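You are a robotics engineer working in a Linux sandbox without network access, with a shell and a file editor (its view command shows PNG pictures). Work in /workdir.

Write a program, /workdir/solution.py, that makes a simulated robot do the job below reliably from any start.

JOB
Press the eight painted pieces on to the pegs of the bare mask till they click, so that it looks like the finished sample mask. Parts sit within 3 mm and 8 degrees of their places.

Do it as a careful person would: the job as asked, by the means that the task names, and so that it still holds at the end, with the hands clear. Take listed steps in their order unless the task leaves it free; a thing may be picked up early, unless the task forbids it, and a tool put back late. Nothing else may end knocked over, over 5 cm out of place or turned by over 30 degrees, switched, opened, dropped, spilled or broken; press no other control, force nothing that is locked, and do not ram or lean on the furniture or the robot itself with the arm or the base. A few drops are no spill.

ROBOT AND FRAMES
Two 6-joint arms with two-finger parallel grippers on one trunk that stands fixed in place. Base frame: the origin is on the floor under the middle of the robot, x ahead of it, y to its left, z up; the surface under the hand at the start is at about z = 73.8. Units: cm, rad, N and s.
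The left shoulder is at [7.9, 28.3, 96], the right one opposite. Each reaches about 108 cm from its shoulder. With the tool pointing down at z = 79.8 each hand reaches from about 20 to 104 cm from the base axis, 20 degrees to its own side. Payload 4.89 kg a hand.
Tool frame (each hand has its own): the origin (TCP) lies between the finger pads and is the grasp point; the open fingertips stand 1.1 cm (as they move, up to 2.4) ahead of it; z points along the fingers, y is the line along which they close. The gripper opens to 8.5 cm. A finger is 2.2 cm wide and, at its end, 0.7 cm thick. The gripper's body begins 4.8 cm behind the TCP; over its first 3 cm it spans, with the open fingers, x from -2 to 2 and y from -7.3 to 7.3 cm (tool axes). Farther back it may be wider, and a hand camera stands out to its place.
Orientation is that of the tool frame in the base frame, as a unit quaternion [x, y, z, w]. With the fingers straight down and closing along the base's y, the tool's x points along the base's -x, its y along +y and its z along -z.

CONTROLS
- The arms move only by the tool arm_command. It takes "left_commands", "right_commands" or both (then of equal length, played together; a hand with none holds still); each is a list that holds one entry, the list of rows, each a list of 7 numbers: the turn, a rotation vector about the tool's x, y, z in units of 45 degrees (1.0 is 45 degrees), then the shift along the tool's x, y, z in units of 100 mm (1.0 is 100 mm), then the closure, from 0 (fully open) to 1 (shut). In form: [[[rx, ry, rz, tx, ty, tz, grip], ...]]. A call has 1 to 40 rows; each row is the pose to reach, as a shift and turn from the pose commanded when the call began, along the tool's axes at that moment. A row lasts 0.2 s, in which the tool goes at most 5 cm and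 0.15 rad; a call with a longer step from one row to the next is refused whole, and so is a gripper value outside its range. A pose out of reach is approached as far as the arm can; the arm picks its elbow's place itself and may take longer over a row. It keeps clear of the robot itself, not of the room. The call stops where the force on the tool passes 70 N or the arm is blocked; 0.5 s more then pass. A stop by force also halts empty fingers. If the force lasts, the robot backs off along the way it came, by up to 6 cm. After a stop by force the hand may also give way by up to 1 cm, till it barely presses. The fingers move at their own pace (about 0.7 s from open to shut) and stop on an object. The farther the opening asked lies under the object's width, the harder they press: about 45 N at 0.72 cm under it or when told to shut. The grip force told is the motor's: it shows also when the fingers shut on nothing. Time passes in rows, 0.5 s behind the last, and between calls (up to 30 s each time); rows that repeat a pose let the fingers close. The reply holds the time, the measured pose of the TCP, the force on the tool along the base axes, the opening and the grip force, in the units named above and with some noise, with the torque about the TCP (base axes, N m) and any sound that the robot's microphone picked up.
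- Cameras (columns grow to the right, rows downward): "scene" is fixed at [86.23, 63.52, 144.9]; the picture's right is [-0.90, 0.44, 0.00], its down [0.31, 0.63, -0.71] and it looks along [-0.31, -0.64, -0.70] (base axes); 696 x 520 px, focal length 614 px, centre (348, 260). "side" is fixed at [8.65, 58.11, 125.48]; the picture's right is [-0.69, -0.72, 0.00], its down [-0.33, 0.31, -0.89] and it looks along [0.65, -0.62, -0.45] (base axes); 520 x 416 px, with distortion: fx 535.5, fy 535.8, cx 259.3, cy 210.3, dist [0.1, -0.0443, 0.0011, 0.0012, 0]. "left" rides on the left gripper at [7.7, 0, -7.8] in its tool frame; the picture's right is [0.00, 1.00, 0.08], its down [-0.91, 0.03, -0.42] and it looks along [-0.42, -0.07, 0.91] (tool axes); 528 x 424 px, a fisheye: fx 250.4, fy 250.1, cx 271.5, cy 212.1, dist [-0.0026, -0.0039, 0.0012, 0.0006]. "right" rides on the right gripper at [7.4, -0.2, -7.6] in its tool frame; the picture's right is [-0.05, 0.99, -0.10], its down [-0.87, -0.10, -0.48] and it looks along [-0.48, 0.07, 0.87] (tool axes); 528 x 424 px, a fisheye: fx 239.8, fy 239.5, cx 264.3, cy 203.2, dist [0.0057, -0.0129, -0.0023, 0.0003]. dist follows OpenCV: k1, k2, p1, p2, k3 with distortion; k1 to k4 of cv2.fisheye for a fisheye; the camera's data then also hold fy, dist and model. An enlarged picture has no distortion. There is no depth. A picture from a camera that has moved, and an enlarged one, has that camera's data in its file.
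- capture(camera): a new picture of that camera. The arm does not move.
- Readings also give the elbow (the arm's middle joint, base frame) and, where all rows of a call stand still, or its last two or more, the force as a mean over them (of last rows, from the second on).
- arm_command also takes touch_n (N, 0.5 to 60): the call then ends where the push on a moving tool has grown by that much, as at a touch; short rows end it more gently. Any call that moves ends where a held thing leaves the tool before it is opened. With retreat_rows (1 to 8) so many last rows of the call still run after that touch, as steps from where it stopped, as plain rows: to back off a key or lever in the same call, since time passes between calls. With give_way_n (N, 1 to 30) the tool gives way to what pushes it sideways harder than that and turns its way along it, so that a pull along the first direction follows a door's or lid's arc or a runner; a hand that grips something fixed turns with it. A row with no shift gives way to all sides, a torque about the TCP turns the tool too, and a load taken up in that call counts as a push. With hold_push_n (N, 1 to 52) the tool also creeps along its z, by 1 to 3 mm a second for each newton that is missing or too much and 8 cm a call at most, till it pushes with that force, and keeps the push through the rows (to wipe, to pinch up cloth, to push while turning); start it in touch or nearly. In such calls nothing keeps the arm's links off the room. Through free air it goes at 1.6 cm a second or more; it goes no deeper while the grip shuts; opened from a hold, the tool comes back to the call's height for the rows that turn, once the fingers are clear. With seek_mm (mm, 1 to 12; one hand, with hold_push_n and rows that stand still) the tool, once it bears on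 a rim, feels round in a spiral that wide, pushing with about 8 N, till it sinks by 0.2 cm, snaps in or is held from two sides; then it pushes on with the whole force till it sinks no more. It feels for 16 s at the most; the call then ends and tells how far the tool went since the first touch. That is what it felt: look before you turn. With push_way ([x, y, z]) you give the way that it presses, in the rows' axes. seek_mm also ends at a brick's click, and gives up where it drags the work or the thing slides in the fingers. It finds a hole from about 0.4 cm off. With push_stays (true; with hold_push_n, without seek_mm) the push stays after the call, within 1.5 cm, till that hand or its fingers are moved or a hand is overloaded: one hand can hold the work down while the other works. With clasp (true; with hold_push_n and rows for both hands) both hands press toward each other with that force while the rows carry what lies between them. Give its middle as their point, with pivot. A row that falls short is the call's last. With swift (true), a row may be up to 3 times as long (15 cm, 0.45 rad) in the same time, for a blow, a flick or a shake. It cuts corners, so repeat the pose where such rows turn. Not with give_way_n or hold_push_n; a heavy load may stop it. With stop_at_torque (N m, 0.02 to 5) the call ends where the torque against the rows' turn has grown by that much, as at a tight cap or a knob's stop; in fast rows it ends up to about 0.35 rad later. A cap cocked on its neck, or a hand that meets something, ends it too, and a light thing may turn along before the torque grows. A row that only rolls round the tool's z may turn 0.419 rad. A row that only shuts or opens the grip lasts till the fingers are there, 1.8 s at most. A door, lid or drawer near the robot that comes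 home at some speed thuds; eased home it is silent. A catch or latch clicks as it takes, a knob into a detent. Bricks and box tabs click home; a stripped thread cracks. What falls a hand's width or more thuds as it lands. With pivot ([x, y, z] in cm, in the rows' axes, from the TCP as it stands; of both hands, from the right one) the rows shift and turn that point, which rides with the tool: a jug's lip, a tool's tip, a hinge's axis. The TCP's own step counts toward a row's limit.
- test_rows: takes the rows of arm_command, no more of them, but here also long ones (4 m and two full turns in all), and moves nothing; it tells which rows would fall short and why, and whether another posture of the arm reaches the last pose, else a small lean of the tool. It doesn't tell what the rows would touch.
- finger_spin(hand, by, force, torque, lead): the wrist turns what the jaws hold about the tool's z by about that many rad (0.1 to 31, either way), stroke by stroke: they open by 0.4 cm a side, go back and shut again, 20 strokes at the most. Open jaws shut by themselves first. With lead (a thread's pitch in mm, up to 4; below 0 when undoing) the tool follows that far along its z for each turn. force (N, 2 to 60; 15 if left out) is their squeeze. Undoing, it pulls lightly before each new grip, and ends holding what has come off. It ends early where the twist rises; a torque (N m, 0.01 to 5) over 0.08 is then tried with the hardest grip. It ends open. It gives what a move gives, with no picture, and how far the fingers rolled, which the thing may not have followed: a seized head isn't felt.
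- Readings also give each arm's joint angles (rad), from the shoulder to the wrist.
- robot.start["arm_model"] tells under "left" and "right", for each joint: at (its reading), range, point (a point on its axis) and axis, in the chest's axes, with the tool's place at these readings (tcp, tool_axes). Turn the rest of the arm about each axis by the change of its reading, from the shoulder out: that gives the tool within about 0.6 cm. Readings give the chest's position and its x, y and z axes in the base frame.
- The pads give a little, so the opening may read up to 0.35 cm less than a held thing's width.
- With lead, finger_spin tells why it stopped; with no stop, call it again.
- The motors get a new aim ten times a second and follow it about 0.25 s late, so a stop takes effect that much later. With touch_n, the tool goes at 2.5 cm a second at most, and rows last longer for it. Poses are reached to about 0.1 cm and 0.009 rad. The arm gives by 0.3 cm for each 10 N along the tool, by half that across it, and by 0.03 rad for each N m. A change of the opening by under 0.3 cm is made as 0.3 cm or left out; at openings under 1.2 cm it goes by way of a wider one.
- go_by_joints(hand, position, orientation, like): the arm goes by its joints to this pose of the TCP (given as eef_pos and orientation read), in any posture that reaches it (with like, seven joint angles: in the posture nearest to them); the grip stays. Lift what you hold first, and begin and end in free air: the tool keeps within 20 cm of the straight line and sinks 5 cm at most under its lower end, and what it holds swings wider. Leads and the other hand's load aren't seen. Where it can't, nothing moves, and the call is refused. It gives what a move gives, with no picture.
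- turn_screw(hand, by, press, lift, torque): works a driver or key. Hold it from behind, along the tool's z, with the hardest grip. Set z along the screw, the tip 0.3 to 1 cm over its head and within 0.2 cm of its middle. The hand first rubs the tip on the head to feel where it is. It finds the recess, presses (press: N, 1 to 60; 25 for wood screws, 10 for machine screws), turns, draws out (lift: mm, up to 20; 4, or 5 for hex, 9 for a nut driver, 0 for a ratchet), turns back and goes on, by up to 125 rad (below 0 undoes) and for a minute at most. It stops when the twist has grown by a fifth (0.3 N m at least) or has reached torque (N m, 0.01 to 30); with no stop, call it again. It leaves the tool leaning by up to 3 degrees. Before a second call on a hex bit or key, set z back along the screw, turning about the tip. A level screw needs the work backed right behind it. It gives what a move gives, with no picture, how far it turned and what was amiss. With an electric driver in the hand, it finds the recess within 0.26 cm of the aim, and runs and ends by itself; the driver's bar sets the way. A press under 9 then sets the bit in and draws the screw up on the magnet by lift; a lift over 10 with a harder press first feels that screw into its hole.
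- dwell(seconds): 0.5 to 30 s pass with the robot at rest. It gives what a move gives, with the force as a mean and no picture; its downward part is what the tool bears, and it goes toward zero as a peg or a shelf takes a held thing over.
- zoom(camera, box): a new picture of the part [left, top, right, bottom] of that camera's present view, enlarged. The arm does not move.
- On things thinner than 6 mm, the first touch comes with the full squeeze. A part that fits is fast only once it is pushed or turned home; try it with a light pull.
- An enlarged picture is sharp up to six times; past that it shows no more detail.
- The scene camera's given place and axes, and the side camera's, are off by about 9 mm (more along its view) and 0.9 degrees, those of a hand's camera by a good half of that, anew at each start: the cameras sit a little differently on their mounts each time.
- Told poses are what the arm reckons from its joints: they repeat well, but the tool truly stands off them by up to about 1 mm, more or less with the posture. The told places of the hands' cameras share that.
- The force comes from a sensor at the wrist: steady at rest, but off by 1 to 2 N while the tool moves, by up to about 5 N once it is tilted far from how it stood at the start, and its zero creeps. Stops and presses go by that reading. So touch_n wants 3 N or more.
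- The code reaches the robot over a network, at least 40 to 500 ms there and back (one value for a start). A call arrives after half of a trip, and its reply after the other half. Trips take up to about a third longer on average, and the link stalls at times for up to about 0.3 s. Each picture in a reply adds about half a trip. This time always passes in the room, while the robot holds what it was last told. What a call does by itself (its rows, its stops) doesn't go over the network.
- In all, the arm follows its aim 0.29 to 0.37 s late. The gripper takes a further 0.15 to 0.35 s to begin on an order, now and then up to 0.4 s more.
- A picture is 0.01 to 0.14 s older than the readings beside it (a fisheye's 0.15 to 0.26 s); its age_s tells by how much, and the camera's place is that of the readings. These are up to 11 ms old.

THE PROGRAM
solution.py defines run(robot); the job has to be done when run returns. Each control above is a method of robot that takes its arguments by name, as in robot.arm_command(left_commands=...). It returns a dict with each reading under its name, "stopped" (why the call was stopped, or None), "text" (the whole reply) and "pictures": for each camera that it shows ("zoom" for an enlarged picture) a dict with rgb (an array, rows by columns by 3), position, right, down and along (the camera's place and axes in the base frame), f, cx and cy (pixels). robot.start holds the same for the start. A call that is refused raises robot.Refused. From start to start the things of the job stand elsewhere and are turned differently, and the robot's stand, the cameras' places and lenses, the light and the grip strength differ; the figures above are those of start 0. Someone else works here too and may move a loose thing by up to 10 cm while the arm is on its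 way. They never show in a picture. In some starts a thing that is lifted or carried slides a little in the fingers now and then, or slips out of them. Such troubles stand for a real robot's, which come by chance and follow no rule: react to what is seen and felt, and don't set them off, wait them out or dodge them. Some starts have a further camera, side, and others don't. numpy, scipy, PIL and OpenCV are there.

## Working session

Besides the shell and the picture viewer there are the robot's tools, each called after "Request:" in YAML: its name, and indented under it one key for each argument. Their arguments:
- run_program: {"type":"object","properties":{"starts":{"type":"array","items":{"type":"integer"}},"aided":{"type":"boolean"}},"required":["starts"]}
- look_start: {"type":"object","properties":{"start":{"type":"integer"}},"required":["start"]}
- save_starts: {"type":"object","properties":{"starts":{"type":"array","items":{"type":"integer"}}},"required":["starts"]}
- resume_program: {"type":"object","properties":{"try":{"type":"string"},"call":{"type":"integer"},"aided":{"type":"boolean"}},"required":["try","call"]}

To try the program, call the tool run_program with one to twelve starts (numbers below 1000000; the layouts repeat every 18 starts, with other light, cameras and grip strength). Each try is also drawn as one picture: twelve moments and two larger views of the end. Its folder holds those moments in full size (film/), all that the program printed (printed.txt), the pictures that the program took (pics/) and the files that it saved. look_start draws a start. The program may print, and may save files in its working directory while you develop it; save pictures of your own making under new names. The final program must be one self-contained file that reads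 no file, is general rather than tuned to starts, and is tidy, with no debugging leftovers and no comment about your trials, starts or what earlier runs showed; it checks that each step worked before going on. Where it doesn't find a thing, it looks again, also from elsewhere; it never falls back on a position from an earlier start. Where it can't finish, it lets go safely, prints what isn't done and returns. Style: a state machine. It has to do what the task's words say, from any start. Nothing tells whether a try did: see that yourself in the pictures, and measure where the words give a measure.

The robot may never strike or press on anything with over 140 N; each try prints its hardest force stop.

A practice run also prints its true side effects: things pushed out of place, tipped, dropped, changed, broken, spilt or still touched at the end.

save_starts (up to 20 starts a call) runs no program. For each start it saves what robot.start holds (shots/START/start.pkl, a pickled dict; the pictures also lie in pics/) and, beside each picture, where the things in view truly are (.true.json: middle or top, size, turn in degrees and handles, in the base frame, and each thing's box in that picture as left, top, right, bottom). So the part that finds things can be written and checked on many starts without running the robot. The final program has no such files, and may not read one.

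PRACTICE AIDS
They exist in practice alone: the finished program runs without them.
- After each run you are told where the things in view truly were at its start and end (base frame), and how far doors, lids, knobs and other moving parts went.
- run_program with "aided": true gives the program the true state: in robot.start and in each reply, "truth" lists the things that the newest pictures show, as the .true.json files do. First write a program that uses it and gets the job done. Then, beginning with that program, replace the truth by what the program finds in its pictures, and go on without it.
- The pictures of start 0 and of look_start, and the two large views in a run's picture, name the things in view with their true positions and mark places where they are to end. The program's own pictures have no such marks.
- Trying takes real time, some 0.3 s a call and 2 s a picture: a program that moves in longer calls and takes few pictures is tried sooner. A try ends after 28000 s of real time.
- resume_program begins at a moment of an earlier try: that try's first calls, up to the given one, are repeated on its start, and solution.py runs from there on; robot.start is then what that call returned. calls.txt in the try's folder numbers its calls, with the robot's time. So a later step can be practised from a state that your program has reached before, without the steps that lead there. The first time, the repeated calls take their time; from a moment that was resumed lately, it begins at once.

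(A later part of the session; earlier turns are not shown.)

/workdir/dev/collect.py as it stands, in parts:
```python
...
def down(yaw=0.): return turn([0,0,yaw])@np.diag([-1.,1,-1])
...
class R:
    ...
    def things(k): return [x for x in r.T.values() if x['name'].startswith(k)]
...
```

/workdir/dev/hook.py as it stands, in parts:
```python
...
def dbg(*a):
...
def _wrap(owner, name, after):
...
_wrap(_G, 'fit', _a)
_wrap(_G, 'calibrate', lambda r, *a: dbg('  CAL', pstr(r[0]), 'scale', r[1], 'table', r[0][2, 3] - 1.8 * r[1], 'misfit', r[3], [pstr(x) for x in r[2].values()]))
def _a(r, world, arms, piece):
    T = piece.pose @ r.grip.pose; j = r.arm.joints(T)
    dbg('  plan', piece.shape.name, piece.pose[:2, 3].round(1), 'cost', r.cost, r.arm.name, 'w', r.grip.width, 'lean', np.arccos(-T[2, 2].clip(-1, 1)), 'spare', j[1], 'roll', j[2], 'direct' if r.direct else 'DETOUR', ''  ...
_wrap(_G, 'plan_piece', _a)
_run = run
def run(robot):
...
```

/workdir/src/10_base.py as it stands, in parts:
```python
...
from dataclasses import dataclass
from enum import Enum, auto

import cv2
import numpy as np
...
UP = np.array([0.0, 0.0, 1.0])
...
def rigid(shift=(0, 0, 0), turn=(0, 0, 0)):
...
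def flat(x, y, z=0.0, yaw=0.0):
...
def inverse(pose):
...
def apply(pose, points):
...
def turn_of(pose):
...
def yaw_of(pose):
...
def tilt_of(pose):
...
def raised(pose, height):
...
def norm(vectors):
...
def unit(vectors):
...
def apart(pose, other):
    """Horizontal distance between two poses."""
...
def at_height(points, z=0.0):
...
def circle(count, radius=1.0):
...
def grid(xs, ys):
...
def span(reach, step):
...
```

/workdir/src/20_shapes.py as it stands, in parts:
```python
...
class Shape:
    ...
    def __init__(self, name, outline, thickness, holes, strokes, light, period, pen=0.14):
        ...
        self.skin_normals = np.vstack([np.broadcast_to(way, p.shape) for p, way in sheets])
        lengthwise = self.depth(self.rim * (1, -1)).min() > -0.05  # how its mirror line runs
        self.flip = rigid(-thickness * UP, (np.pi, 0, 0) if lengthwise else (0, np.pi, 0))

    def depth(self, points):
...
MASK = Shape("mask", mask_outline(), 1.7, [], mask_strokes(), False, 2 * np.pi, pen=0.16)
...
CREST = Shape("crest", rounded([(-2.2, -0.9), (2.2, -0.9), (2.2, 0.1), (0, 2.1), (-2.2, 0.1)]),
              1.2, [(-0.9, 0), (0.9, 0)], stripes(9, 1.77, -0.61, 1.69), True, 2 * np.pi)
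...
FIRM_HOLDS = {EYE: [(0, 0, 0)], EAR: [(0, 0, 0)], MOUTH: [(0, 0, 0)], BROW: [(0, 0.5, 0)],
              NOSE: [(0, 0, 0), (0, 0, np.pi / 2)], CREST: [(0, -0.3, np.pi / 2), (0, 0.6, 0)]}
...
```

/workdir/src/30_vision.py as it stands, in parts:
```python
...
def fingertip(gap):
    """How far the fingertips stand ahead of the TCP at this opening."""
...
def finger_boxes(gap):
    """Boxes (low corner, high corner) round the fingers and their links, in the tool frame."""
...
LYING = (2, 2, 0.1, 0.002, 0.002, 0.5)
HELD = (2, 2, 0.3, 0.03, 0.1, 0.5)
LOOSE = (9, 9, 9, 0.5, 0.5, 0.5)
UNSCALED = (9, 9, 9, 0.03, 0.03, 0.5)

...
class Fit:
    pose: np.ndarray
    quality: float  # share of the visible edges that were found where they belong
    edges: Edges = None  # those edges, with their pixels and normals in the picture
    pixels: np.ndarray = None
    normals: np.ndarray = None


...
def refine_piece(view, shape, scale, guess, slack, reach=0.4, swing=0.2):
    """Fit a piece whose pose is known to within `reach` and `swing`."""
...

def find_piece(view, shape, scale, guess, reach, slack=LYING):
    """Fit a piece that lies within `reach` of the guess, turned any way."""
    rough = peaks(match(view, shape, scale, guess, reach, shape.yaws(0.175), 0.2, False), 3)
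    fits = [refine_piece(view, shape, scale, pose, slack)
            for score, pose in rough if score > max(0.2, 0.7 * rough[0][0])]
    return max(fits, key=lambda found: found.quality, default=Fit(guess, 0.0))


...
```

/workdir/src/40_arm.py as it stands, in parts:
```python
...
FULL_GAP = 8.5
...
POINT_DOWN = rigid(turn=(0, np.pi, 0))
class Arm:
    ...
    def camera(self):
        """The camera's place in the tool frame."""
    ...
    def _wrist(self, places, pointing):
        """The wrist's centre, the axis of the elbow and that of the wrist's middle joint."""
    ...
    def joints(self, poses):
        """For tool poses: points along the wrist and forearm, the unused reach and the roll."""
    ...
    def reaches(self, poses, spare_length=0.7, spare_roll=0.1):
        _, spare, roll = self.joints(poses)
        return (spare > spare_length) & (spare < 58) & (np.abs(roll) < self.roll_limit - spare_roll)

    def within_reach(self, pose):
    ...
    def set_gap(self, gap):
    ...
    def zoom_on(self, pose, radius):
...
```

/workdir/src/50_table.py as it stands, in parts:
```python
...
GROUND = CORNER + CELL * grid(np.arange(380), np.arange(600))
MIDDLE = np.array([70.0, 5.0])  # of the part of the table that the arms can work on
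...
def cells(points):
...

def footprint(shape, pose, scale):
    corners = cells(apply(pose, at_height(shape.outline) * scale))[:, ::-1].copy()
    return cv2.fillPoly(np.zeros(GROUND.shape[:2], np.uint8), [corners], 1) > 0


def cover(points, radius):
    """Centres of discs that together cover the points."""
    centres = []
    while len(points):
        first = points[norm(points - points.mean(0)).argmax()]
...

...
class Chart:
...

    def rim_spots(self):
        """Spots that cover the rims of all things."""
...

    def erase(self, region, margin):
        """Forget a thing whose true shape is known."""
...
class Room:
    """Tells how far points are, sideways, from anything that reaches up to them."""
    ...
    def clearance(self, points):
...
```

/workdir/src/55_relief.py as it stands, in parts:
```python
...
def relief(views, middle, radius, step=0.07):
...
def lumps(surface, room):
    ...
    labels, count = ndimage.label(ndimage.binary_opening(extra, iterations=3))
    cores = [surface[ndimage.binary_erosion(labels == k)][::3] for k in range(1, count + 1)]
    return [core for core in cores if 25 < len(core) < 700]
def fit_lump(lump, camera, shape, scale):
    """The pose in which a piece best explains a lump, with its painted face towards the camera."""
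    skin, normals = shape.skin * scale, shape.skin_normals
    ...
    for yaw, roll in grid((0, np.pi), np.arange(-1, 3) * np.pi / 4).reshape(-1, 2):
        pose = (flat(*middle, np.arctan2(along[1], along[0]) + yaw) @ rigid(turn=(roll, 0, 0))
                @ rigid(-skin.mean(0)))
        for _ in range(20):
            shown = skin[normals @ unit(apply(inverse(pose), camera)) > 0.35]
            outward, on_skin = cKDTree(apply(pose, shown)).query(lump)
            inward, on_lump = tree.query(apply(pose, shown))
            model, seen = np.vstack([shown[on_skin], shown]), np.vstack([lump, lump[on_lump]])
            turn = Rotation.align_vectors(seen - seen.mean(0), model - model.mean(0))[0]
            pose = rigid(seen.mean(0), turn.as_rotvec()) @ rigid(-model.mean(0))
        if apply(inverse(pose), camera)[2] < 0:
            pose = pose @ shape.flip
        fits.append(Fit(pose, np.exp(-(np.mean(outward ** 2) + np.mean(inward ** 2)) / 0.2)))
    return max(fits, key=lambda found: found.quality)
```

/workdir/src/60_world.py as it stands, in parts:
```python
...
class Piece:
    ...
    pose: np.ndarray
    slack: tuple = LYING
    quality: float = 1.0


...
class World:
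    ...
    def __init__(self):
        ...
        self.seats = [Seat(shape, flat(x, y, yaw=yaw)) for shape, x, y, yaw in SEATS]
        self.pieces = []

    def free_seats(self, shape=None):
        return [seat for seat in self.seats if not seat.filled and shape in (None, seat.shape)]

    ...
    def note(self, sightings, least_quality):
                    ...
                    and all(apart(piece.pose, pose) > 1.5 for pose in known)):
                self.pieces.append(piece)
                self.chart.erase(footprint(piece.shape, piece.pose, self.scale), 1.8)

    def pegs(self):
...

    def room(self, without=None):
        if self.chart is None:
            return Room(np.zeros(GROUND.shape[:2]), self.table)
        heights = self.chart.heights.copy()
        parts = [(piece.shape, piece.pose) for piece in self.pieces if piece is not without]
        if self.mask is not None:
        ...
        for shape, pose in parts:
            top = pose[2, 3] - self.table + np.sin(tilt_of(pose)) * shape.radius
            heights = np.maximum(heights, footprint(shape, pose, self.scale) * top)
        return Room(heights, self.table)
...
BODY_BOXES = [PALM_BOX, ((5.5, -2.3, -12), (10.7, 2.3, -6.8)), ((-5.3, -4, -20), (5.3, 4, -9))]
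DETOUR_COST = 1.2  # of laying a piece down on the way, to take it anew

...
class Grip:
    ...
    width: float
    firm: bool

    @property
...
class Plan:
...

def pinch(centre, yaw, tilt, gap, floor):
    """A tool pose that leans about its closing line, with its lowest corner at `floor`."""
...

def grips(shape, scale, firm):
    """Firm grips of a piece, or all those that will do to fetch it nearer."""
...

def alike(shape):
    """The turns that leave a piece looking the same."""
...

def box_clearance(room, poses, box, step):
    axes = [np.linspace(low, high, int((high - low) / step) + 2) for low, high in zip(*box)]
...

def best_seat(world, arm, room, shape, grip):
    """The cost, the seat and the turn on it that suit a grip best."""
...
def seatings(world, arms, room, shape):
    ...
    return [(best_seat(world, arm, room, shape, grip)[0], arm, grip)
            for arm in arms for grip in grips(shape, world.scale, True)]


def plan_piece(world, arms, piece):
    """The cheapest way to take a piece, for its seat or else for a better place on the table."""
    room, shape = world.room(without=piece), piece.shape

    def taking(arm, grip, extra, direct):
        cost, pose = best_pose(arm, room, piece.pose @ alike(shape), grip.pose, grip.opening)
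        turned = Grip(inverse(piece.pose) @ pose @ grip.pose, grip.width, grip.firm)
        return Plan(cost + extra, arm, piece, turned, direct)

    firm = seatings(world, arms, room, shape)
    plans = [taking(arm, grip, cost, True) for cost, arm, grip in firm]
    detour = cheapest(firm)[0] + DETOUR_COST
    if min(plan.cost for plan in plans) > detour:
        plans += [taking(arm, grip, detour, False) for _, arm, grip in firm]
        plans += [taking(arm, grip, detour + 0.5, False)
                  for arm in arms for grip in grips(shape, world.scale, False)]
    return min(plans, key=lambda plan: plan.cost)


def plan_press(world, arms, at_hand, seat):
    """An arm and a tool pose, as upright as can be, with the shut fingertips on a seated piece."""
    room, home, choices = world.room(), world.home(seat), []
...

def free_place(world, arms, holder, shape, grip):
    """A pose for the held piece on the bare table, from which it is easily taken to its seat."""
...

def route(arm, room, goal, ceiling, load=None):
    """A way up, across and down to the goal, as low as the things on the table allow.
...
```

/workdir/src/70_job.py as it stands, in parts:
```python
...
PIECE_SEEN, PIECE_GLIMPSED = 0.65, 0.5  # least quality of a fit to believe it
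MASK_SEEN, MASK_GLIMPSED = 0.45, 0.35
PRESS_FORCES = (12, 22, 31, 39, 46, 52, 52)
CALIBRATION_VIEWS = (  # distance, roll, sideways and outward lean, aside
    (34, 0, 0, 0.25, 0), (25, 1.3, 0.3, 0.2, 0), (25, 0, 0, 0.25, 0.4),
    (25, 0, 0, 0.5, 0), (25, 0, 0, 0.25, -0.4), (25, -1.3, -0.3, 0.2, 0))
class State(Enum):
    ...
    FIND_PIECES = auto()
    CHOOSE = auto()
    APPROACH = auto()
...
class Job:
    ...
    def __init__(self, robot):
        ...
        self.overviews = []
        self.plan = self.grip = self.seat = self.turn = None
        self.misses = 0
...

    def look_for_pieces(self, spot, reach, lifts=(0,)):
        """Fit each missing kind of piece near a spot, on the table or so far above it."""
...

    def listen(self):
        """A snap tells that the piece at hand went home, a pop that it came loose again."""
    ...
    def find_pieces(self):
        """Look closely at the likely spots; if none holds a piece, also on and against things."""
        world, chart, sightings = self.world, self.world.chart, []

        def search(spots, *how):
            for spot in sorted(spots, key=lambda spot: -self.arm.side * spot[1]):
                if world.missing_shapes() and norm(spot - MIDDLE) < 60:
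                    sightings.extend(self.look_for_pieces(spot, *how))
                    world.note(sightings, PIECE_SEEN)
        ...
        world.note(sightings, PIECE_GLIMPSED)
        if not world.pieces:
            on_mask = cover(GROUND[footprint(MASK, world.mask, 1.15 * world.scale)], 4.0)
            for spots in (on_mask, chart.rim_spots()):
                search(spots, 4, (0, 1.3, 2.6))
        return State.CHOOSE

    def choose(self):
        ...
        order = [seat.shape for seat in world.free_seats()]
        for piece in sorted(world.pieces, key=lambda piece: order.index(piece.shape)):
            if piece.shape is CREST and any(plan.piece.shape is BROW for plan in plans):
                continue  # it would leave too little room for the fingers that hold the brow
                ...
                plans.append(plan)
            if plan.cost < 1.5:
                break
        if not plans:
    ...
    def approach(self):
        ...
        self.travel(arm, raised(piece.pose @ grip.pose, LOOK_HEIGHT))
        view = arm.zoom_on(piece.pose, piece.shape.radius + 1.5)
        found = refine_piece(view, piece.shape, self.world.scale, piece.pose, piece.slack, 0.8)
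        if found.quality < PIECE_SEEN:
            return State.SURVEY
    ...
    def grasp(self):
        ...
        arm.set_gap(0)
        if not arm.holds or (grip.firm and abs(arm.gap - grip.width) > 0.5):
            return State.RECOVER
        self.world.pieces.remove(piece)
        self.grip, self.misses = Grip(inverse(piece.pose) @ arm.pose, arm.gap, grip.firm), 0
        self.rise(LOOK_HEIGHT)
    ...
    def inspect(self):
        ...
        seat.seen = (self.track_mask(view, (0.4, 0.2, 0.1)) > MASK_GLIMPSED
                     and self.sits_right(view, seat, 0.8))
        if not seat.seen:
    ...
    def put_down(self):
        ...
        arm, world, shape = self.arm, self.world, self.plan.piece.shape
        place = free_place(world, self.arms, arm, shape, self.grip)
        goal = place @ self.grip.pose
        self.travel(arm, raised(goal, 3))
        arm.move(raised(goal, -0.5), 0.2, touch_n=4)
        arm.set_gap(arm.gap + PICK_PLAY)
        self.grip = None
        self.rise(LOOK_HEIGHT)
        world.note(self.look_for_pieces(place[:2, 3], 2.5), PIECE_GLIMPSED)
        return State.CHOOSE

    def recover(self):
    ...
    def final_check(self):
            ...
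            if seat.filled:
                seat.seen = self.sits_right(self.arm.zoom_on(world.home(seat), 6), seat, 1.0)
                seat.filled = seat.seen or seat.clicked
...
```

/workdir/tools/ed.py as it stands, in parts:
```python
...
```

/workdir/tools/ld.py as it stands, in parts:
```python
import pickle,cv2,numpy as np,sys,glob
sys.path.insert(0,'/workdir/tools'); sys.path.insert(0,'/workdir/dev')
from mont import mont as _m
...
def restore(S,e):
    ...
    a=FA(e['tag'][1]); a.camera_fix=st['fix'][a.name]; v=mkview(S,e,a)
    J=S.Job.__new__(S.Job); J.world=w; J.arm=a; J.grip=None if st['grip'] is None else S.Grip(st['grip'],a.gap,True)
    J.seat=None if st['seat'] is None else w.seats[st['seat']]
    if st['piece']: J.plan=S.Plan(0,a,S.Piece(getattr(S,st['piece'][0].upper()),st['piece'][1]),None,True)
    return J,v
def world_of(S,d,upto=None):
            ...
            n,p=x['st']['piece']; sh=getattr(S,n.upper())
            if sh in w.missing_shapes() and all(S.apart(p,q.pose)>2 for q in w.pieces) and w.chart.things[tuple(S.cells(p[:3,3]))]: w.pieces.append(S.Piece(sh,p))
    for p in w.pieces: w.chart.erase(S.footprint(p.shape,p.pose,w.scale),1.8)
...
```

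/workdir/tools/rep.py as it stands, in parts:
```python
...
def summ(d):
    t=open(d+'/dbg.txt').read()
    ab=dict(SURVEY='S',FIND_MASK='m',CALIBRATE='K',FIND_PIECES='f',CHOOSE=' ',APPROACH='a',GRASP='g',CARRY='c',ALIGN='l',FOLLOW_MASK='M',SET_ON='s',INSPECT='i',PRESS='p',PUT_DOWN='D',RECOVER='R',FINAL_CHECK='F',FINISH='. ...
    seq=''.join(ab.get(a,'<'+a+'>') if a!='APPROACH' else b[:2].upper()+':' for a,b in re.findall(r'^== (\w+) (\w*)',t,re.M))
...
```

View /workdir/tmp/a.png

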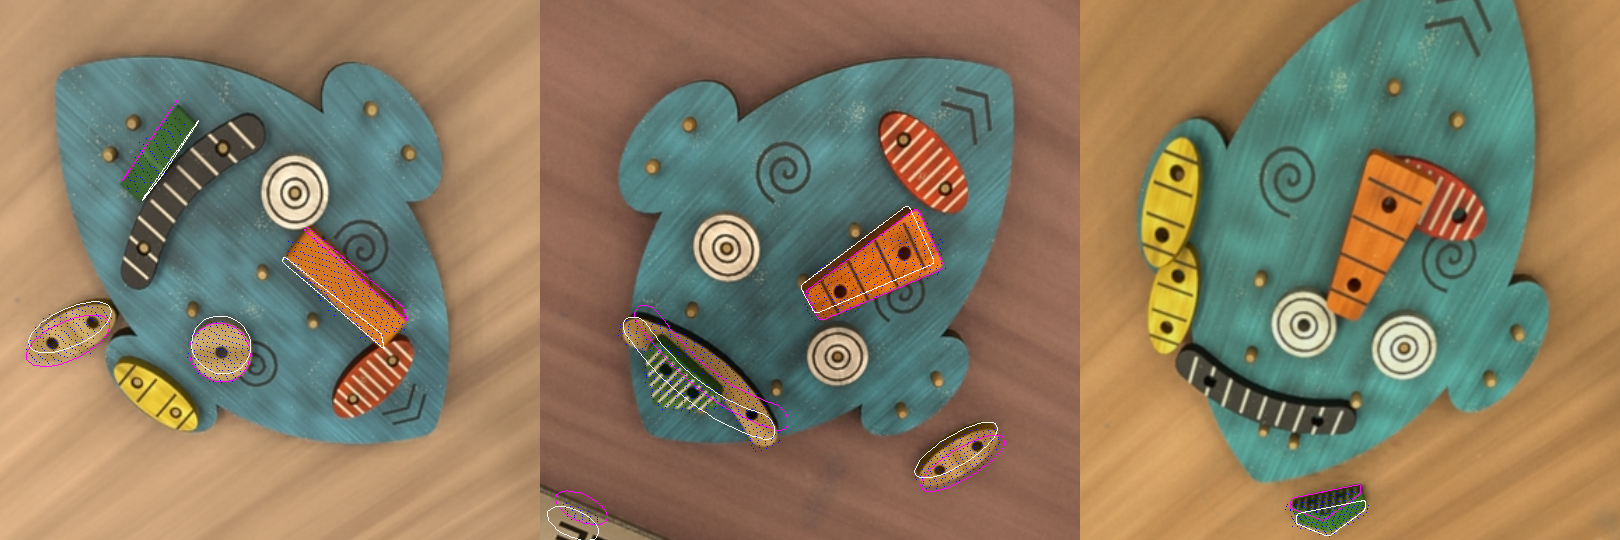

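```bash
cd /workdir && cat > /tmp/e.py <<'EOF'
import sys; sys.path.insert(0,'/workdir/tools')
from ed import *
sub('55_relief.py',
('''            outward, on_skin = cKDTree(apply(pose, shown)).query(lump)
            inward, on_lump = tree.query(apply(pose, shown))
            model, seen = np.vstack([shown[on_skin], shown]), np.vstack([lump, lump[on_lump]])
''','''            model = np.vstack([shown[cKDTree(apply(pose, shown)).query(lump)[1]], shown])
            seen = np.vstack([lump, lump[tree.query(apply(pose, shown))[1]]])
'''),
('''        if apply(inverse(pose), camera)[2] < 0:
            pose = pose @ shape.flip
        fits.append(Fit(pose, np.exp(-(np.mean(outward ** 2) + np.mean(inward ** 2)) / 0.2)))
''','''        misfit = norm((apply(pose, model) - seen) / (0.45, 0.45, 0.25)) ** 2
        fits.append(Fit(pose if apply(inverse(pose), camera)[2] > 0 else pose @ shape.flip,
                        np.exp(-(misfit[:len(lump)].mean() + misfit[len(lump):].mean()) / 2)))
'''))
between('50_table.py','def footprint(','def cover(','''def footprint(shape, pose, scale):
    region = np.zeros(GROUND.shape[:2], np.uint8)
    for depth in np.linspace(0, shape.thickness, 8):
        corners = cells(apply(pose, at_height(shape.outline, -depth) * scale))
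        cv2.fillPoly(region, [corners[:, ::-1].copy()], 1)
    return region > 0


''')
sub('30_vision.py',('LOOSE = (9, 9, 9, 0.5, 0.5, 0.5)\n','FALLEN = (2, 2, 0.15, 0.15, 0.15, 0.5)\n'))
sub('60_world.py',
('''    slack: tuple = LYING
    quality: float = 1.0
''','''    quality: float
    fallen: bool = False  # it doesn't lie flat and face up on the table
    paint_shows: bool = True
'''),
('''        self.pieces = []

''','''        self.pieces = []
        self.clutter = np.zeros(GROUND.shape[:2], bool)  # things that are known to be no pieces

'''),
('''                self.pieces.append(piece)
                self.chart.erase(footprint(piece.shape, piece.pose, self.scale), 1.8)
''','''                self._add(piece)

    def _add(self, piece):
        for seat in self.free_seats(piece.shape):
            if self.sits_on(seat, piece.pose):
                seat.filled = True
                return
        self.pieces.append(piece)
        self.chart.erase(footprint(piece.shape, piece.pose, self.scale), 1.8)
        if not self.missing_shapes():
            self.clutter = self.chart.things & ~self.chart.wide

    def sits_on(self, seat, pose):
        """Whether a piece with this pose has the seat's pegs in its holes, the right way round."""
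        errors = inverse(self.home(seat) @ alike(seat.shape)) @ pose
        return any(norm(error[:2, 3]) < 0.28 and error[2, 3] < 0.9 and tilt_of(error) < 0.2
                   and abs(yaw_of(error)) < 0.135 for error in errors)
'''),
('''    def room(self, without=None):
        if self.chart is None:
            return Room(np.zeros(GROUND.shape[:2]), self.table)
        heights = self.chart.heights.copy()
''','''    def room(self, without=None, kit_only=False):
        heights = np.zeros(GROUND.shape[:2])
        if self.chart and not kit_only:
            heights += self.chart.heights
'''),
('''            top = pose[2, 3] - self.table + np.sin(tilt_of(pose)) * shape.radius
''','''            top = apply(pose, shape.corners * self.scale)[:, 2].max() - self.table
'''),
('''DETOUR_COST =''','''RELEASES = np.array(  # how the tool may lean when it lays a piece down
    [rigid(turn=(0, tilt, 0)) for tilt in TILTS + (1.0, 1.2, 1.35, 1.5)]
    + [rigid(turn=(tilt, 0, 0)) for tilt in (0.45, -0.45, 0.9, -0.9)]) @ POINT_DOWN
DETOUR_COST ='''))
between('60_world.py','def grips(','def alike(','''def grips_across(frame, points, depth=np.inf):
    """Grips that close along the frame's y on a solid with these points, at most so deep."""
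    local = apply(inverse(frame), points)
    between = local[np.abs(local[:, 0]) < 1.2]
    (_, near, bottom), (_, far, top) = between.min(0), between.max(0)
    floor = max(bottom + TIP_FLOOR, top - depth)
    return [Grip(frame @ flat(0, (near + far) / 2, floor) @ pinch(tilt, far - near), far - near)
            for tilt in TILTS if far - near + 1 < FULL_GAP]


def firm_grips(shape, scale):
    return [grip for x, y, yaw in FIRM_HOLDS[shape] for turn in np.arange(0, shape.period or 1, np.pi)
            for grip in grips_across(flat(x * scale, y * scale, yaw=yaw + turn), shape.corners * scale)]


def loose_grips(piece, scale):
    """Grips from all sides that will do to move a piece, however it lies."""
    skin = apply(piece.pose, np.vstack([piece.shape.skin, piece.shape.corners]) * scale)
    depths = (1.8, 1.0) if np.ptp(skin[:, 2]) > 1.6 else (1.8,)
    return [Grip(inverse(piece.pose) @ grip.pose, grip.width)
            for turn in alike(EYE) for depth in depths
            for grip in grips_across(flat(*skin.mean(0), yaw_of(piece.pose)) @ turn, skin, depth)]


def righting(grip):
    """For each of the releases, a cost for how far from face up it leaves the piece."""
    tilt = np.arccos(np.clip((RELEASES @ inverse(grip.pose))[:, 2, 2], -1, 1))
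    return np.interp(tilt, (0, 1.0, 1.3), (0, 0.8, 3.2)) + 0.3 * np.arccos(-RELEASES[:, 2, 2])


''')
between('60_world.py','def pinch(','def grips_across(','''def pinch(tilt, gap):
    """A tool pose that leans about its closing line, with its lowest corner at height zero."""
    return (flat(0, 0, 1.1 * abs(np.sin(tilt)) + np.cos(tilt)) @ rigid(turn=(0, tilt, 0))
            @ flat(0, 0, fingertip(gap) - 1) @ POINT_DOWN)


''')
between('60_world.py','def box_clearance(','def best_seat(','''def box_points(box, step):
    axes = [np.linspace(low, high, int((high - low) / step) + 2) for low, high in zip(*box)]
    return np.stack(np.meshgrid(*axes), -1).reshape(-1, 3)


def crowding(arm, room, poses, gap):
    """A cost for how near the fingers, the hand and the arm come to other things and the table."""
    boxes, cost = finger_boxes(gap), 0
    for box in boxes[0::4] + boxes[1::4]:
        clear = room.clearance(carried(poses, box_points(box, 0.6))).min(1)
        cost += 5 * np.clip(0.1 - clear, 0, 1) + 0.03 * np.clip(2 - clear, 0, 2)
    for box in boxes[2::4] + boxes[3::4] + BODY_BOXES:
        points = carried(poses, box_points(box, 3.0))
        cost += (0.6 * np.clip(1.5 - room.clearance(points).min(1), 0, 4)
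                 + 3 * np.maximum(room.table + 0.7 - points[..., 2].min(1), 0))
    links = arm.joints(poses)[0] - 5 * UP
    return cost + (0.4 * np.clip(7 - room.clearance(links), 0, 6)
                   + np.maximum(room.table + 2 - links[..., 2], 0)).sum(1)


def effort(arm, room, poses, gap, upright=1.0, watched=True):
    """A cost for working at each of the tool poses; infinite where they are out of reach.
    `upright` weighs the tool's lean; `watched` asks for a good view from the hand's camera."""
    cost, able = np.full(len(poses), np.inf), arm.reaches(poses)
    poses = poses[able]
    _, spare, roll = arm.joints(poses)
    lean = np.arccos(np.clip(-poses[:, 2, 2], -1, 1))
    slant = np.arccos(poses[:, 2, :3] @ unit(arm.camera))
    cost[able] = (crowding(arm, room, poses, gap) + upright * lean * (0.6 + lean)
                  + watched * 3 * np.maximum(slant - 0.95, 0) + 0.05 * np.maximum(4 - spare, 0)
                  + 0.02 * roll ** 2 + 0.02 * np.maximum(-arm.side * poses[:, 1, 3] - 10, 0))
    return cost


def best_pose(arm, room, options, grip_pose, gap, watched=True):
    """Of several poses of a piece, the one at which this grip costs least, after that cost."""
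    costs = effort(arm, room, options @ grip_pose, gap, watched=watched)
    return costs.min(), options[costs.argmin()]


''')
between('60_world.py','def plan_piece(','def plan_press(','''def plan_piece(world, arms, piece):
    """The cheapest way to take a piece, for its seat or else for a better lie on the table."""
    room, shape = world.room(without=piece), piece.shape
    firm, plans = seatings(world, arms, room, shape), []
    detour = cheapest(firm)[0] + DETOUR_COST
    if not piece.fallen:
        for seating, arm, grip in firm:
            cost, pose = best_pose(arm, room, piece.pose @ alike(shape), grip.pose, grip.opening)
            turned = Grip(inverse(piece.pose) @ pose @ grip.pose, grip.width)
            plans.append(Plan(cost + min(seating, detour), arm, piece, turned, seating < detour))
    if all(plan.cost > detour for plan in plans):
        loose = loose_grips(piece, world.scale)
        narrowest = min(grip.width for grip in loose)
        for arm, grip in product(arms, loose):
            cost = (best_pose(arm, room, piece.pose[None], grip.pose, grip.opening, not piece.fallen)[0]
                    + righting(grip).min() + 0.25 * (1 + grip.width - narrowest))
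            plans.append(Plan(cost + detour, arm, piece, grip, False))
    return min(plans, key=lambda plan: plan.cost)


''')
between('60_world.py','def free_place(','def route(','''def plan_release(world, arms, holder, shape, grip):
    """A tool pose that leaves the held piece on the bare table, face up if the grip allows it,
    at a place from which it is easily taken to its seat."""
    room, choices = world.room(), []
    _, taker, next_grip = cheapest(seatings(world, arms, room, shape))
    spots = MIDDLE + grid(span(24, 3), span(42, 3)).reshape(-1, 2)
    clear = room.clearance(at_height(spots, world.table))
    site = (0.02 * norm(spots - holder.pose[:2, 3]) + 0.5 * np.maximum(shape.radius + 4 - clear, 0)
            + 0.1 * np.maximum(norm(spots - taker.base[:2]) - 84, 0))
    for index in np.argsort(righting(grip))[:4]:
        lean = np.arccos(-RELEASES[index, 2, 2])
        lie = rigid(turn=turn_of(RELEASES[index] @ inverse(grip.pose)))
        height = world.table - apply(lie, shape.corners * world.scale)[:, 2].min()
        reach, drops = (84, (0,)) if lean < 0.85 else (62, (0, 1, 2, 3, 4))
        costs = site + 0.1 * np.maximum(norm(spots - holder.base[:2]) - reach, 0)
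        best, yaws = np.argsort(costs)[:25], span(3, 0.5)
        poses = np.array([flat(*spot, height, yaw) @ lie for spot in spots[best] for yaw in yaws])
        lying = np.array([world.lying(shape, pose[:2, 3], yaw_of(pose)) for pose in poses])
        retaking = [effort(taker, room, lying @ turn @ next_grip.pose, next_grip.opening)
                    for turn in alike(shape)[::1 if shape.period else 6]]
        costs = np.repeat(costs[best], len(yaws)) + np.min(retaking, axis=0, initial=2)
        for drop in drops:
            tools = raised(poses, drop) @ grip.pose
            total = costs + effort(holder, room, tools, grip.opening, upright=0, watched=False)
            choices.append((total.min() + righting(grip)[index] + 0.15 * drop, tools[total.argmin()]))
    return cheapest(choices)[1]


''')
sub('60_world.py',('grips(shape, world.scale, True)','firm_grips(shape, world.scale)'),('    firm: bool\n',''),('    paint_shows: bool = True\n',''))
sub('10_base.py',('from enum import Enum, auto\n','from enum import Enum, auto\nfrom itertools import product\n'))
sub('40_arm.py',('''        return (spare > spare_length) & (spare < 58) & (np.abs(roll) < self.roll_limit - spare_roll)
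''','''        hinge = self._wrist(poses[..., :3, 3], poses[..., :3, 2])[1]
        wrist_bent = np.abs((hinge * poses[..., :3, 2]).sum(-1)) < 0.75
        return ((spare > spare_length) & (spare < 58) & wrist_bent
                & (np.abs(roll) < self.roll_limit - spare_roll))
'''))
between('70_job.py','    def look_for_pieces(','    def listen(','''    def look_for_pieces(self, spot, reach):
        """Fit each missing kind of piece, face up on the table, near a spot."""
        world, sightings = self.world, []
        view = self.overlook(world.lying(EYE, spot), 7.5)
        for shape in world.missing_shapes():
            found = find_piece(view, shape, world.scale, world.lying(shape, spot), reach)
            sightings.append(Piece(shape, found.pose, found.quality))
        return sightings

    def look_for_fallen(self, spot):
        """Fit each missing kind of piece to whatever sticks up unaccounted for round a spot."""
        world, sightings = self.world, []
        middle = flat(*spot, world.table)
        views = [self.overlook(middle, RELIEF_RADIUS)]
        for shift in circle(4, 7.0):
            self.go(self.arm, flat(*shift) @ views[0].tool, settle=3)
            views.append(self.arm.zoom_on(middle, RELIEF_RADIUS))
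        surface = relief(views, middle[:3, 3], RELIEF_RADIUS)
        for lump, shape in product(lumps(surface, world.room(kit_only=True)), world.missing_shapes()):
            form = fit_lump(lump, views[0].origin, shape, world.scale)
            if form.quality > LUMP_FITS and world.clutter[tuple(cells(lump).T)].mean() < 0.6:
                view = self.arm.zoom_on(form.pose, 7.5)
                pose = facing(shape, form.pose, world.scale, view.origin)
                paint = refine_piece(view, shape, world.scale, pose, FALLEN, 0.6, 0.3)
                pose = paint.pose if paint.quality > PIECE_GLIMPSED else shape.flipped(pose, world.scale)
                sightings.append(Piece(shape, pose, form.quality, fallen=True))
        return sightings

    def sits_right(self, view, seat):
        world = self.world
        found = refine_piece(view, seat.shape, world.scale, world.home(seat), HELD)
        return found.quality > PIECE_SEEN and world.sits_on(seat, found.pose)

''')
sub('70_job.py',
('''                pose = facing(shape, form.pose, world.scale, view.origin)
                paint = refine_piece(view, shape, world.scale, pose, FALLEN, 0.6, 0.3)
                pose = paint.pose if paint.quality > PIECE_GLIMPSED else shape.flipped(pose, world.scale)
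''','''                away, towards = sorted((form.pose, form.pose @ shape.flip(world.scale)),
                                       key=lambda pose: apply(inverse(pose), view.origin)[2])
                paint = refine_piece(view, shape, world.scale, towards, FALLEN, 0.6, 0.3)
                pose = paint.pose if paint.quality > PIECE_GLIMPSED else away
'''),
('''        if not world.pieces:
            on_mask = cover(GROUND[footprint(MASK, world.mask, 1.15 * world.scale)], 4.0)
            for spots in (on_mask, chart.rim_spots()):
                search(spots, 4, (0, 1.3, 2.6))
        return State.CHOOSE
''','''        return State.FIND_FALLEN

    def find_fallen(self):
        """A piece that is still missing may lie on the mask, on its edge or face down."""
        world = self.world
        spots = [self.last_handled] if self.last_handled is not None else []
        spots.append(world.mask[:2, 3])
        if not world.pieces:
            spots += list(MIDDLE + grid((-15, 15), (-13, 13, -39, 39)).reshape(-1, 2))
        for spot in spots:
            if world.missing_shapes():
                world.note(self.look_for_fallen(spot), LUMP_FITS)
        return State.CHOOSE
'''),
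('''        """Look closely at the likely spots; if none holds a piece, also on and against things."""''','''        """Look closely at the small things on the table."""'''),
('def search(spots, *how):','def search(spots, reach):'),('self.look_for_pieces(spot, *how)','self.look_for_pieces(spot, reach)'),
('    CHOOSE = auto()','    FIND_FALLEN = auto()\n    CHOOSE = auto()'),
('MASK_SEEN, MASK_GLIMPSED = 0.45, 0.35\n','MASK_SEEN, MASK_GLIMPSED = 0.45, 0.35\nLUMP_FITS = 0.3\nRELIEF_RADIUS = 17.0\n'),
('self.plan = self.grip = self.seat = self.turn = None','self.plan = self.grip = self.seat = self.turn = self.last_handled = None'),
('self.sits_right(view, seat, 0.8)','self.sits_right(view, seat)'),('6), seat, 1.0)','6), seat)'),
('''        for piece in sorted(world.pieces, key=lambda piece: order.index(piece.shape)):
            if piece.shape is CREST and''','''        for piece in sorted(world.pieces, key=lambda p: (not p.fallen, order.index(p.shape))):
            if piece.shape is CREST and'''),
('''            if plan.cost < 1.5:
''','''            if plan.cost < (np.inf if piece.fallen else 1.5):
'''),
('''        view = arm.zoom_on(piece.pose, piece.shape.radius + 1.5)
        found = refine_piece(view, piece.shape, self.world.scale, piece.pose, piece.slack, 0.8)
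''','''        self.last_handled = piece.pose[:2, 3]
        if piece.fallen:
            return State.GRASP
        view = arm.zoom_on(piece.pose, piece.shape.radius + 1.5)
        found = refine_piece(view, piece.shape, self.world.scale, piece.pose, LYING, 0.8)
'''),
('(grip.firm and abs(','(self.plan.direct and abs('),('arm.gap, grip.firm), 0','arm.gap), 0'),
('''        place = free_place(world, self.arms, arm, shape, self.grip)
        goal = place @ self.grip.pose
''','''        goal = plan_release(world, self.arms, arm, shape, self.grip)
'''),
('''        self.grip = None
        self.rise(LOOK_HEIGHT)
        world.note(self.look_for_pieces(place[:2, 3], 2.5), PIECE_GLIMPSED)
        return State.CHOOSE
''','''        self.grip, self.last_handled = None, (goal @ inverse(self.grip.pose))[:2, 3]
        self.rise(2 * LOOK_HEIGHT)
        world.note(self.look_for_pieces(self.last_handled, 4), PIECE_GLIMPSED)
        return State.FIND_FALLEN
'''),
('''        self.grip = None
        arm.set_gap(arm.gap + 1)''','''        self.grip, self.last_handled = None, arm.pose[:2, 3]
        arm.set_gap(arm.gap + 1)'''))
sub('55_relief.py',('''Fit(pose if apply(inverse(pose), camera)[2] > 0 else pose @ shape.flip,
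                        np.exp(-(misfit[:len(lump)].mean() + misfit[len(lump):].mean()) / 2))''','''Fit(pose, np.exp(-misfit.mean()))'''),
('explains a lump, with its painted face towards the camera.','explains a lump; its two faces aren\'t told apart.'))
sub('20_shapes.py',('''        lengthwise = self.depth(self.rim * (1, -1)).min() > -0.05  # how its mirror line runs
        self.flip = rigid(-thickness * UP, (np.pi, 0, 0) if lengthwise else (0, np.pi, 0))
''','''
    def flip(self, scale):
        """The half turn about the mirror line, which swaps the face and the back."""
        lengthwise = self.depth(self.rim * (1, -1)).min() > -0.05
        return rigid(-self.thickness * scale * UP, (np.pi, 0, 0) if lengthwise else (0, np.pi, 0))
'''))
between('50_table.py','    def rim_spots(','    def erase(','')
sub('30_vision.py',('def find_piece(view, shape, scale, guess, reach, slack=LYING):','def find_piece(view, shape, scale, guess, reach):'),('refine_piece(view, shape, scale, pose, slack)\n            for','refine_piece(view, shape, scale, pose, LYING)\n            for'))
sub('/workdir/dev/hook.py',(", '' if r.grip.firm else 'LOOSE')",", 'FALLEN tilt %.0f right %.2f' % (np.degrees(tilt_of(piece.pose)), righting(r.grip).min()) if piece.fallen else '')"),
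("_run = run","""_wrap(_G, 'fit_lump', lambda r, l, c, shape, s: dbg('  lump', len(l), l.mean(0).round(1), shape.name, r.quality, 'tilt %.0f' % np.degrees(tilt_of(r.pose))))
_wrap(_G, 'plan_release', lambda r, w, arms, h, shape, grip: dbg('  release', r[:3, 3].round(1), 'lean', np.arccos(-r[2, 2].clip(-1, 1)), 'tilt', tilt_of(r @ inverse(grip.pose)), 'drop', apply(r @ inverse(grip.pose), shape.corners * w.scale)[:, 2].min() - w.table, 'crowd', crowding(h, w.room(), r[None], grip.opening)))
_run = run"""),('1.8 * r[1]','1.7 * r[1]'))
sub('/workdir/tools/ld.py',('a.gap,True)','a.gap)'),("st['piece'][1]),None","st['piece'][1],1),None"),('S.Piece(sh,p)','S.Piece(sh,p,1)'))
EOF
python3 /tmp/e.py; python3 dev/t_stray.py; python3 -c "
import pickle; s=pickle.load(open('shots/0/start.pkl','rb')); print(s['arm_model']['left']['range'])"
```

```text
015_start12 87 [53.3  8.1 77.3] eye 0.41 ear 0.06 mouth 0.07 nose 0.01 brow 0.00 crest 0.45 tilt 88 [53.318  8.053 76.135]
015_start12 188 [58.1 -1.6 74.5] eye 0.37 ear 0.61 mouth 0.58 nose 0.30 brow 0.05 crest 0.56 tilt 5 [58.108 -1.692 73.957]
015_start12 293 [62.8 12.8 77.4] eye 0.11 ear 0.57 mouth 0.63 nose 0.80 brow 0.44 crest 0.32 tilt 91 [63.199 12.948 76.207]
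015_start12 182 [62.6  5.4 76.3] eye 0.88 ear 0.66 mouth 0.70 nose 0.28 brow 0.01 crest 0.78 tilt 0 [62.585  5.433 75.667]
2.2927379608154297
018_start17 351 [ 80.7 -17.1  77.2] eye 0.03 ear 0.26 mouth 0.30 nose 0.35 brow 0.24 crest 0.14 tilt 10 [ 80.79  -17.113  76.419]
018_start17 477 [ 88.2 -23.8  76.8] eye 0.00 ear 0.04 mouth 0.05 nose 0.17 brow 0.29 crest 0.01 tilt 117 [ 88.303 -23.677  76.279]
018_start17 193 [90.  -9.5 74.7] eye 0.33 ear 0.50 mouth 0.48 nose 0.18 brow 0.05 crest 0.43 tilt 24 [90.114 -9.46  74.23 ]
018_start17 32 [ 98.5 -28.9  74.5] eye 0.04 ear 0.03 mouth 0.01 nose 0.00 brow 0.00 crest 0.05 tilt 8 [ 98.881 -28.97   74.005]
2.4915926456451416
019_start20 228 [69.4 11.2 75.7] eye 0.36 ear 0.19 mouth 0.19 nose 0.04 brow 0.00 crest 0.66 tilt 86 [69.46  11.08  75.045]
1.4981467723846436
[[-2.96706, 2.96706], [-1.65806, 1.95477], [0.0, 0.0], [0.03491, 2.86234], [-1.15192, 4.76475], [-2.96706, 2.96706], [-3.05433, 3.05433]]
```

```bash
cd /workdir && cat > /tmp/e.py <<'EOF'
import sys; sys.path.insert(0,'/workdir/tools')
from ed import *
between('55_relief.py','            turn = Rotation.align','    return max(fits','''            near = 1 / (1 + norm((apply(pose, model) - seen) / (0.5, 0.5, 0.3)) ** 2)
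            here, there = near @ model / near.sum(), near @ seen / near.sum()
            turn = Rotation.align_vectors(seen - there, model - here, near)[0]
            pose = rigid(there, turn.as_rotvec()) @ rigid(-here)
        fits.append(Fit(pose, near[:len(lump)].mean() * near[len(lump):].mean()))
''')
sub('55_relief.py',('''        pose = (flat(*middle, np''','''        pose = (flat(*middle - 0.5 * UP, np'''),('range(20)','range(25)'))
sub('/workdir/tools/rep.py',("FIND_PIECES='f',","FIND_PIECES='f',FIND_FALLEN='',"))
EOF
python3 /tmp/e.py; python3 dev/t_stray.py;  sed -i 's/ndimage.binary_erosion(labels == k)/ndimage.binary_erosion(labels == k, iterations=2)/' src/55_relief.py;  python3 dev/t_stray.py
```

```text
015_start12 87 [53.3  8.1 77.3] eye 0.70 ear 0.31 mouth 0.30 nose 0.23 brow 0.16 crest 0.60 tilt 97 [53.136  7.985 76.196]
015_start12 188 [58.1 -1.6 74.5] eye 0.56 ear 0.72 mouth 0.71 nose 0.65 brow 0.43 crest 0.68 tilt 2 [58.106 -1.602 73.949]
015_start12 293 [62.8 12.8 77.4] eye 0.54 ear 0.71 mouth 0.74 nose 0.78 brow 0.56 crest 0.62 tilt 13 [63.093 12.897 76.526]
015_start12 182 [62.6  5.4 76.3] eye 0.84 ear 0.69 mouth 0.71 nose 0.57 brow 0.32 crest 0.78 tilt 0 [62.579  5.426 75.668]
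2.654020309448242
018_start17 351 [ 80.7 -17.1  77.2] eye 0.49 ear 0.63 mouth 0.68 nose 0.80 brow 0.59 crest 0.56 tilt 10 [ 80.772 -17.138  76.46 ]
018_start17 477 [ 88.2 -23.8  76.8] eye 0.34 ear 0.36 mouth 0.36 nose 0.37 brow 0.41 crest 0.43 tilt 5 [ 88.463 -24.386  76.828]
018_start17 193 [90.  -9.5 74.7] eye 0.54 ear 0.61 mouth 0.64 nose 0.56 brow 0.39 crest 0.57 tilt 10 [90.07  -9.421 74.164]
018_start17 32 [ 98.5 -28.9  74.5] eye 0.49 ear 0.46 mouth 0.27 nose 0.21 brow 0.25 crest 0.48 tilt 18 [ 98.678 -28.956  73.841]
2.7710375785827637
019_start20 228 [69.4 11.2 75.7] eye 0.55 ear 0.40 mouth 0.37 nose 0.34 brow 0.20 crest 0.70 tilt 92 [69.464 11.158 74.992]
1.5038044452667236
015_start12 67 [53.3  8.2 77.4] eye 0.72 ear 0.33 mouth 0.32 nose 0.20 brow 0.17 crest 0.58 tilt 96 [53.169  7.997 76.202]
015_start12 160 [58.1 -1.5 74.5] eye 0.56 ear 0.74 mouth 0.71 nose 0.65 brow 0.43 crest 0.70 tilt 2 [58.06  -1.527 73.963]
015_start12 252 [62.8 12.8 77.4] eye 0.54 ear 0.75 mouth 0.76 nose 0.79 brow 0.57 crest 0.64 tilt 90 [63.145 12.924 76.203]
015_start12 158 [62.6  5.4 76.3] eye 0.72 ear 0.70 mouth 0.71 nose 0.55 brow 0.32 crest 0.78 tilt 1 [62.588  5.429 75.664]
2.4495835304260254
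018_start17 313 [ 80.7 -17.2  77.3] eye 0.52 ear 0.67 mouth 0.72 nose 0.83 brow 0.60 crest 0.59 tilt 10 [ 80.76  -17.189  76.469]
018_start17 425 [ 88.2 -23.8  76.8] eye 0.37 ear 0.41 mouth 0.39 nose 0.39 brow 0.41 crest 0.46 tilt 5 [ 88.47  -24.371  76.833]
018_start17 167 [90.  -9.5 74.7] eye 0.55 ear 0.61 mouth 0.62 nose 0.53 brow 0.37 crest 0.59 tilt 9 [90.107 -9.478 74.163]
2.327193260192871
019_start20 197 [69.4 11.2 75.8] eye 0.53 ear 0.38 mouth 0.36 nose 0.32 brow 0.20 crest 0.67 tilt 94 [69.44  11.139 75.015]
1.508345365524292
```

```bash
cd /workdir && cat > /tmp/e.py <<'EOF'
import sys; sys.path.insert(0,'/workdir/tools')
from ed import *
between('55_relief.py','            near = 1 /','    return max(fits','''            misfit = norm((apply(pose, model) - seen) / (1, 1, 0.7)) ** 2
            weight = 1 / (1 + misfit)
            here, there = weight @ model / weight.sum(), weight @ seen / weight.sum()
            turn = Rotation.align_vectors(seen - there, model - here, weight)[0]
            pose = rigid(there, turn.as_rotvec()) @ rigid(-here)
        both_ways = np.split(np.minimum(misfit, 1.5), [len(lump)])
        fits.append(Fit(pose, np.exp(-4 * sum(part.mean() for part in both_ways))))
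''')
sub('55_relief.py',(', iterations=2)',')'))
EOF
python3 /tmp/e.py; python3 dev/t_stray.py; cat > /tmp/p.py <<'EOF'
import sys,time; sys.path.insert(0,'/workdir/tools')
from ld import *
S=core(); globals().update({k:v for k,v in S.__dict__.items() if not k.startswith('__')})
w,arms,D=world_of(S,'013_start17'); w.pieces=w.pieces[:2]
for sh in (EYE,EAR,BROW,NOSE,CREST):
  for nm,T in(('down',w.lying(sh,(70,10),.4)@sh.flip(w.scale)),('edge',flat(70,10,w.table+1.3,.4)@rigid(turn=(np.pi/2,0,0))),('downmask',raised(w.lying(sh,(79,-22),.4),1.6)@sh.flip(w.scale))):
    t=time.time(); p=Piece(sh,T,1,True); r=plan_piece(w,arms,p); P=T@r.grip.pose; t1=time.time()
    R=plan_release(w,arms,r.arm,sh,r.grip); Q=R@inverse(r.grip.pose)
    print(sh.name,nm,'cost %.2f w %.1f lean %.2f'%(r.cost,r.grip.width,np.arccos(-P[2,2])),r.arm.name,'| rel',R[:3,3].round(0),R[:3,2].round(2),'tilt %.2f drop %.1f crowd %.2f'%(tilt_of(Q),apply(Q,sh.corners*w.scale)[:,2].min()-w.table,crowding(r.arm,w.room(),R[None],r.grip.opening)[0]),'%.1f %.1f'%(t1-t,time.time()-t1))
EOF
python3 /tmp/p.py; python3 dev/t_plan.py 011_start3 011_start8 013_start13 013_start17 | cut -c1-110
```

```text
015_start12 87 [53.3  8.1 77.3] eye 0.44 ear 0.07 mouth 0.05 nose 0.03 brow 0.00 crest 0.46 tilt 88 [53.309  8.048 76.161]
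015_start12 188 [58.1 -1.6 74.5] eye 0.30 ear 0.58 mouth 0.57 nose 0.55 brow 0.09 crest 0.49 tilt 17 [58.177 -1.721 73.999]
015_start12 293 [62.8 12.8 77.4] eye 0.13 ear 0.53 mouth 0.59 nose 0.76 brow 0.26 crest 0.29 tilt 91 [63.154 12.944 76.196]
015_start12 182 [62.6  5.4 76.3] eye 0.85 ear 0.54 mouth 0.58 nose 0.20 brow 0.02 crest 0.73 tilt 0 [62.581  5.428 75.667]
2.5983433723449707
018_start17 351 [ 80.7 -17.1  77.2] eye 0.08 ear 0.30 mouth 0.37 nose 0.65 brow 0.27 crest 0.17 tilt 10 [ 80.771 -17.135  76.452]
018_start17 477 [ 88.2 -23.8  76.8] eye 0.03 ear 0.07 mouth 0.09 nose 0.13 brow 0.21 crest 0.07 tilt 115 [ 88.273 -23.718  76.296]
018_start17 193 [90.  -9.5 74.7] eye 0.23 ear 0.49 mouth 0.49 nose 0.20 brow 0.08 crest 0.39 tilt 22 [90.095 -9.466 74.228]
018_start17 32 [ 98.5 -28.9  74.5] eye 0.26 ear 0.12 mouth 0.05 nose 0.01 brow 0.01 crest 0.14 tilt 65 [ 98.975 -29.065  73.3  ]
2.695228338241577
019_start20 228 [69.4 11.2 75.7] eye 0.23 ear 0.14 mouth 0.13 nose 0.05 brow 0.01 crest 0.62 tilt 86 [69.46  11.084 75.046]
1.4421286582946777
eye down cost 3.76 w 3.0 lean 0.65 right | rel [ 63. -32.  78.] [-0.53 -0.82 -0.22] tilt 1.14 drop 3.0 crowd 0.00 0.7 0.3
eye edge cost 2.72 w 3.0 lean 0.00 right | rel [ 67. -28.  76.] [-0.84 -0.   -0.54] tilt 0.57 drop 0.0 crowd 0.00 1.3 0.4
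eye downmask cost 3.67 w 3.0 lean 0.65 right | rel [ 63. -32.  78.] [-0.53 -0.82 -0.22] tilt 1.14 drop 3.0 crowd 0.00 0.7 0.3
ear down cost 4.40 w 4.5 lean 0.65 right | rel [ 62. -32.  78.] [-0.53 -0.82 -0.22] tilt 1.14 drop 3.0 crowd 0.00 0.7 0.3
ear edge cost 3.19 w 5.0 lean 0.00 right | rel [ 65. -27.  75.] [-0.45 -0.71 -0.54] tilt 0.57 drop 0.0 crowd 0.00 1.3 0.3
ear downmask cost 3.69 w 2.1 lean 0.65 right | rel [ 60. -26.  79.] [-0.54 -0.84 -0.07] tilt 0.99 drop 4.0 crowd 0.00 0.7 0.2
brow down cost 5.26 w 7.5 lean 0.65 right | rel [ 59. -23.  79.] [-0.54 -0.84 -0.07] tilt 0.99 drop 4.0 crowd 0.00 0.5 0.2
brow edge cost 3.90 w 6.3 lean 0.00 right | rel [ 65. -28.  77.] [-0.84 -0.   -0.54] tilt 0.75 drop 0.0 crowd 0.00 1.0 0.3
brow downmask cost 3.70 w 1.6 lean 0.65 right | rel [ 59. -22.  79.] [-0.54 -0.84 -0.07] tilt 0.99 drop 2.0 crowd 0.00 0.5 0.2
nose down cost 4.52 w 6.2 lean 0.65 right | rel [ 60. -27.  78.] [-0.86 -0.47 -0.22] tilt 1.14 drop 3.0 crowd 0.00 1.3 0.3
nose edge cost 3.22 w 6.2 lean 0.00 right | rel [ 66. -28.  76.] [-0.84 -0.   -0.54] tilt 0.57 drop 0.0 crowd 0.00 1.3 0.3
nose downmask cost 3.58 w 2.6 lean 0.65 right | rel [ 60. -22.  79.] [-0.54 -0.84 -0.07] tilt 0.99 drop 3.0 crowd 0.02 1.3 0.3
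crest down cost 4.08 w 4.1 lean 0.65 right | rel [ 56. -26.  79.] [-0.54 -0.84 -0.07] tilt 0.99 drop 4.0 crowd 0.51 0.7 0.3
crest edge cost 2.91 w 4.1 lean 0.00 right | rel [ 67. -28.  76.] [-0.84 -0.   -0.54] tilt 0.57 drop 0.0 crowd 0.00 1.3 0.3
crest downmask cost 3.67 w 2.7 lean 0.65 right | rel [ 59. -22.  79.] [-0.54 -0.84 -0.07] tilt 0.99 drop 4.0 crowd 0.00 0.7 0.3Traceback (most recent call last):
  File "/workdir/dev/t_plan.py", line 9, in <module>
    print(d,p.shape.name,p.pose[:2,3].round(0),'cost %.2f'%r.cost,r.arm.name,'w %.1f lean %.2f spare %.1f roll %.1f'%(r.grip.width,np.arccos(-T[2,2].clip(-1,1)),j[1],j[2]),r.direct,r.grip.firm,'t %.1f'%(time.time()-t0),*explain(S,r.arm,w.room(p),T,r.grip.width+1.6)); pl.append((r.arm,T,r.grip.width+1.6))
                                                                                                                                                                                     ^^^^^^^^^^^
AttributeError: 'Grip' object has no attribute 'firm'
```

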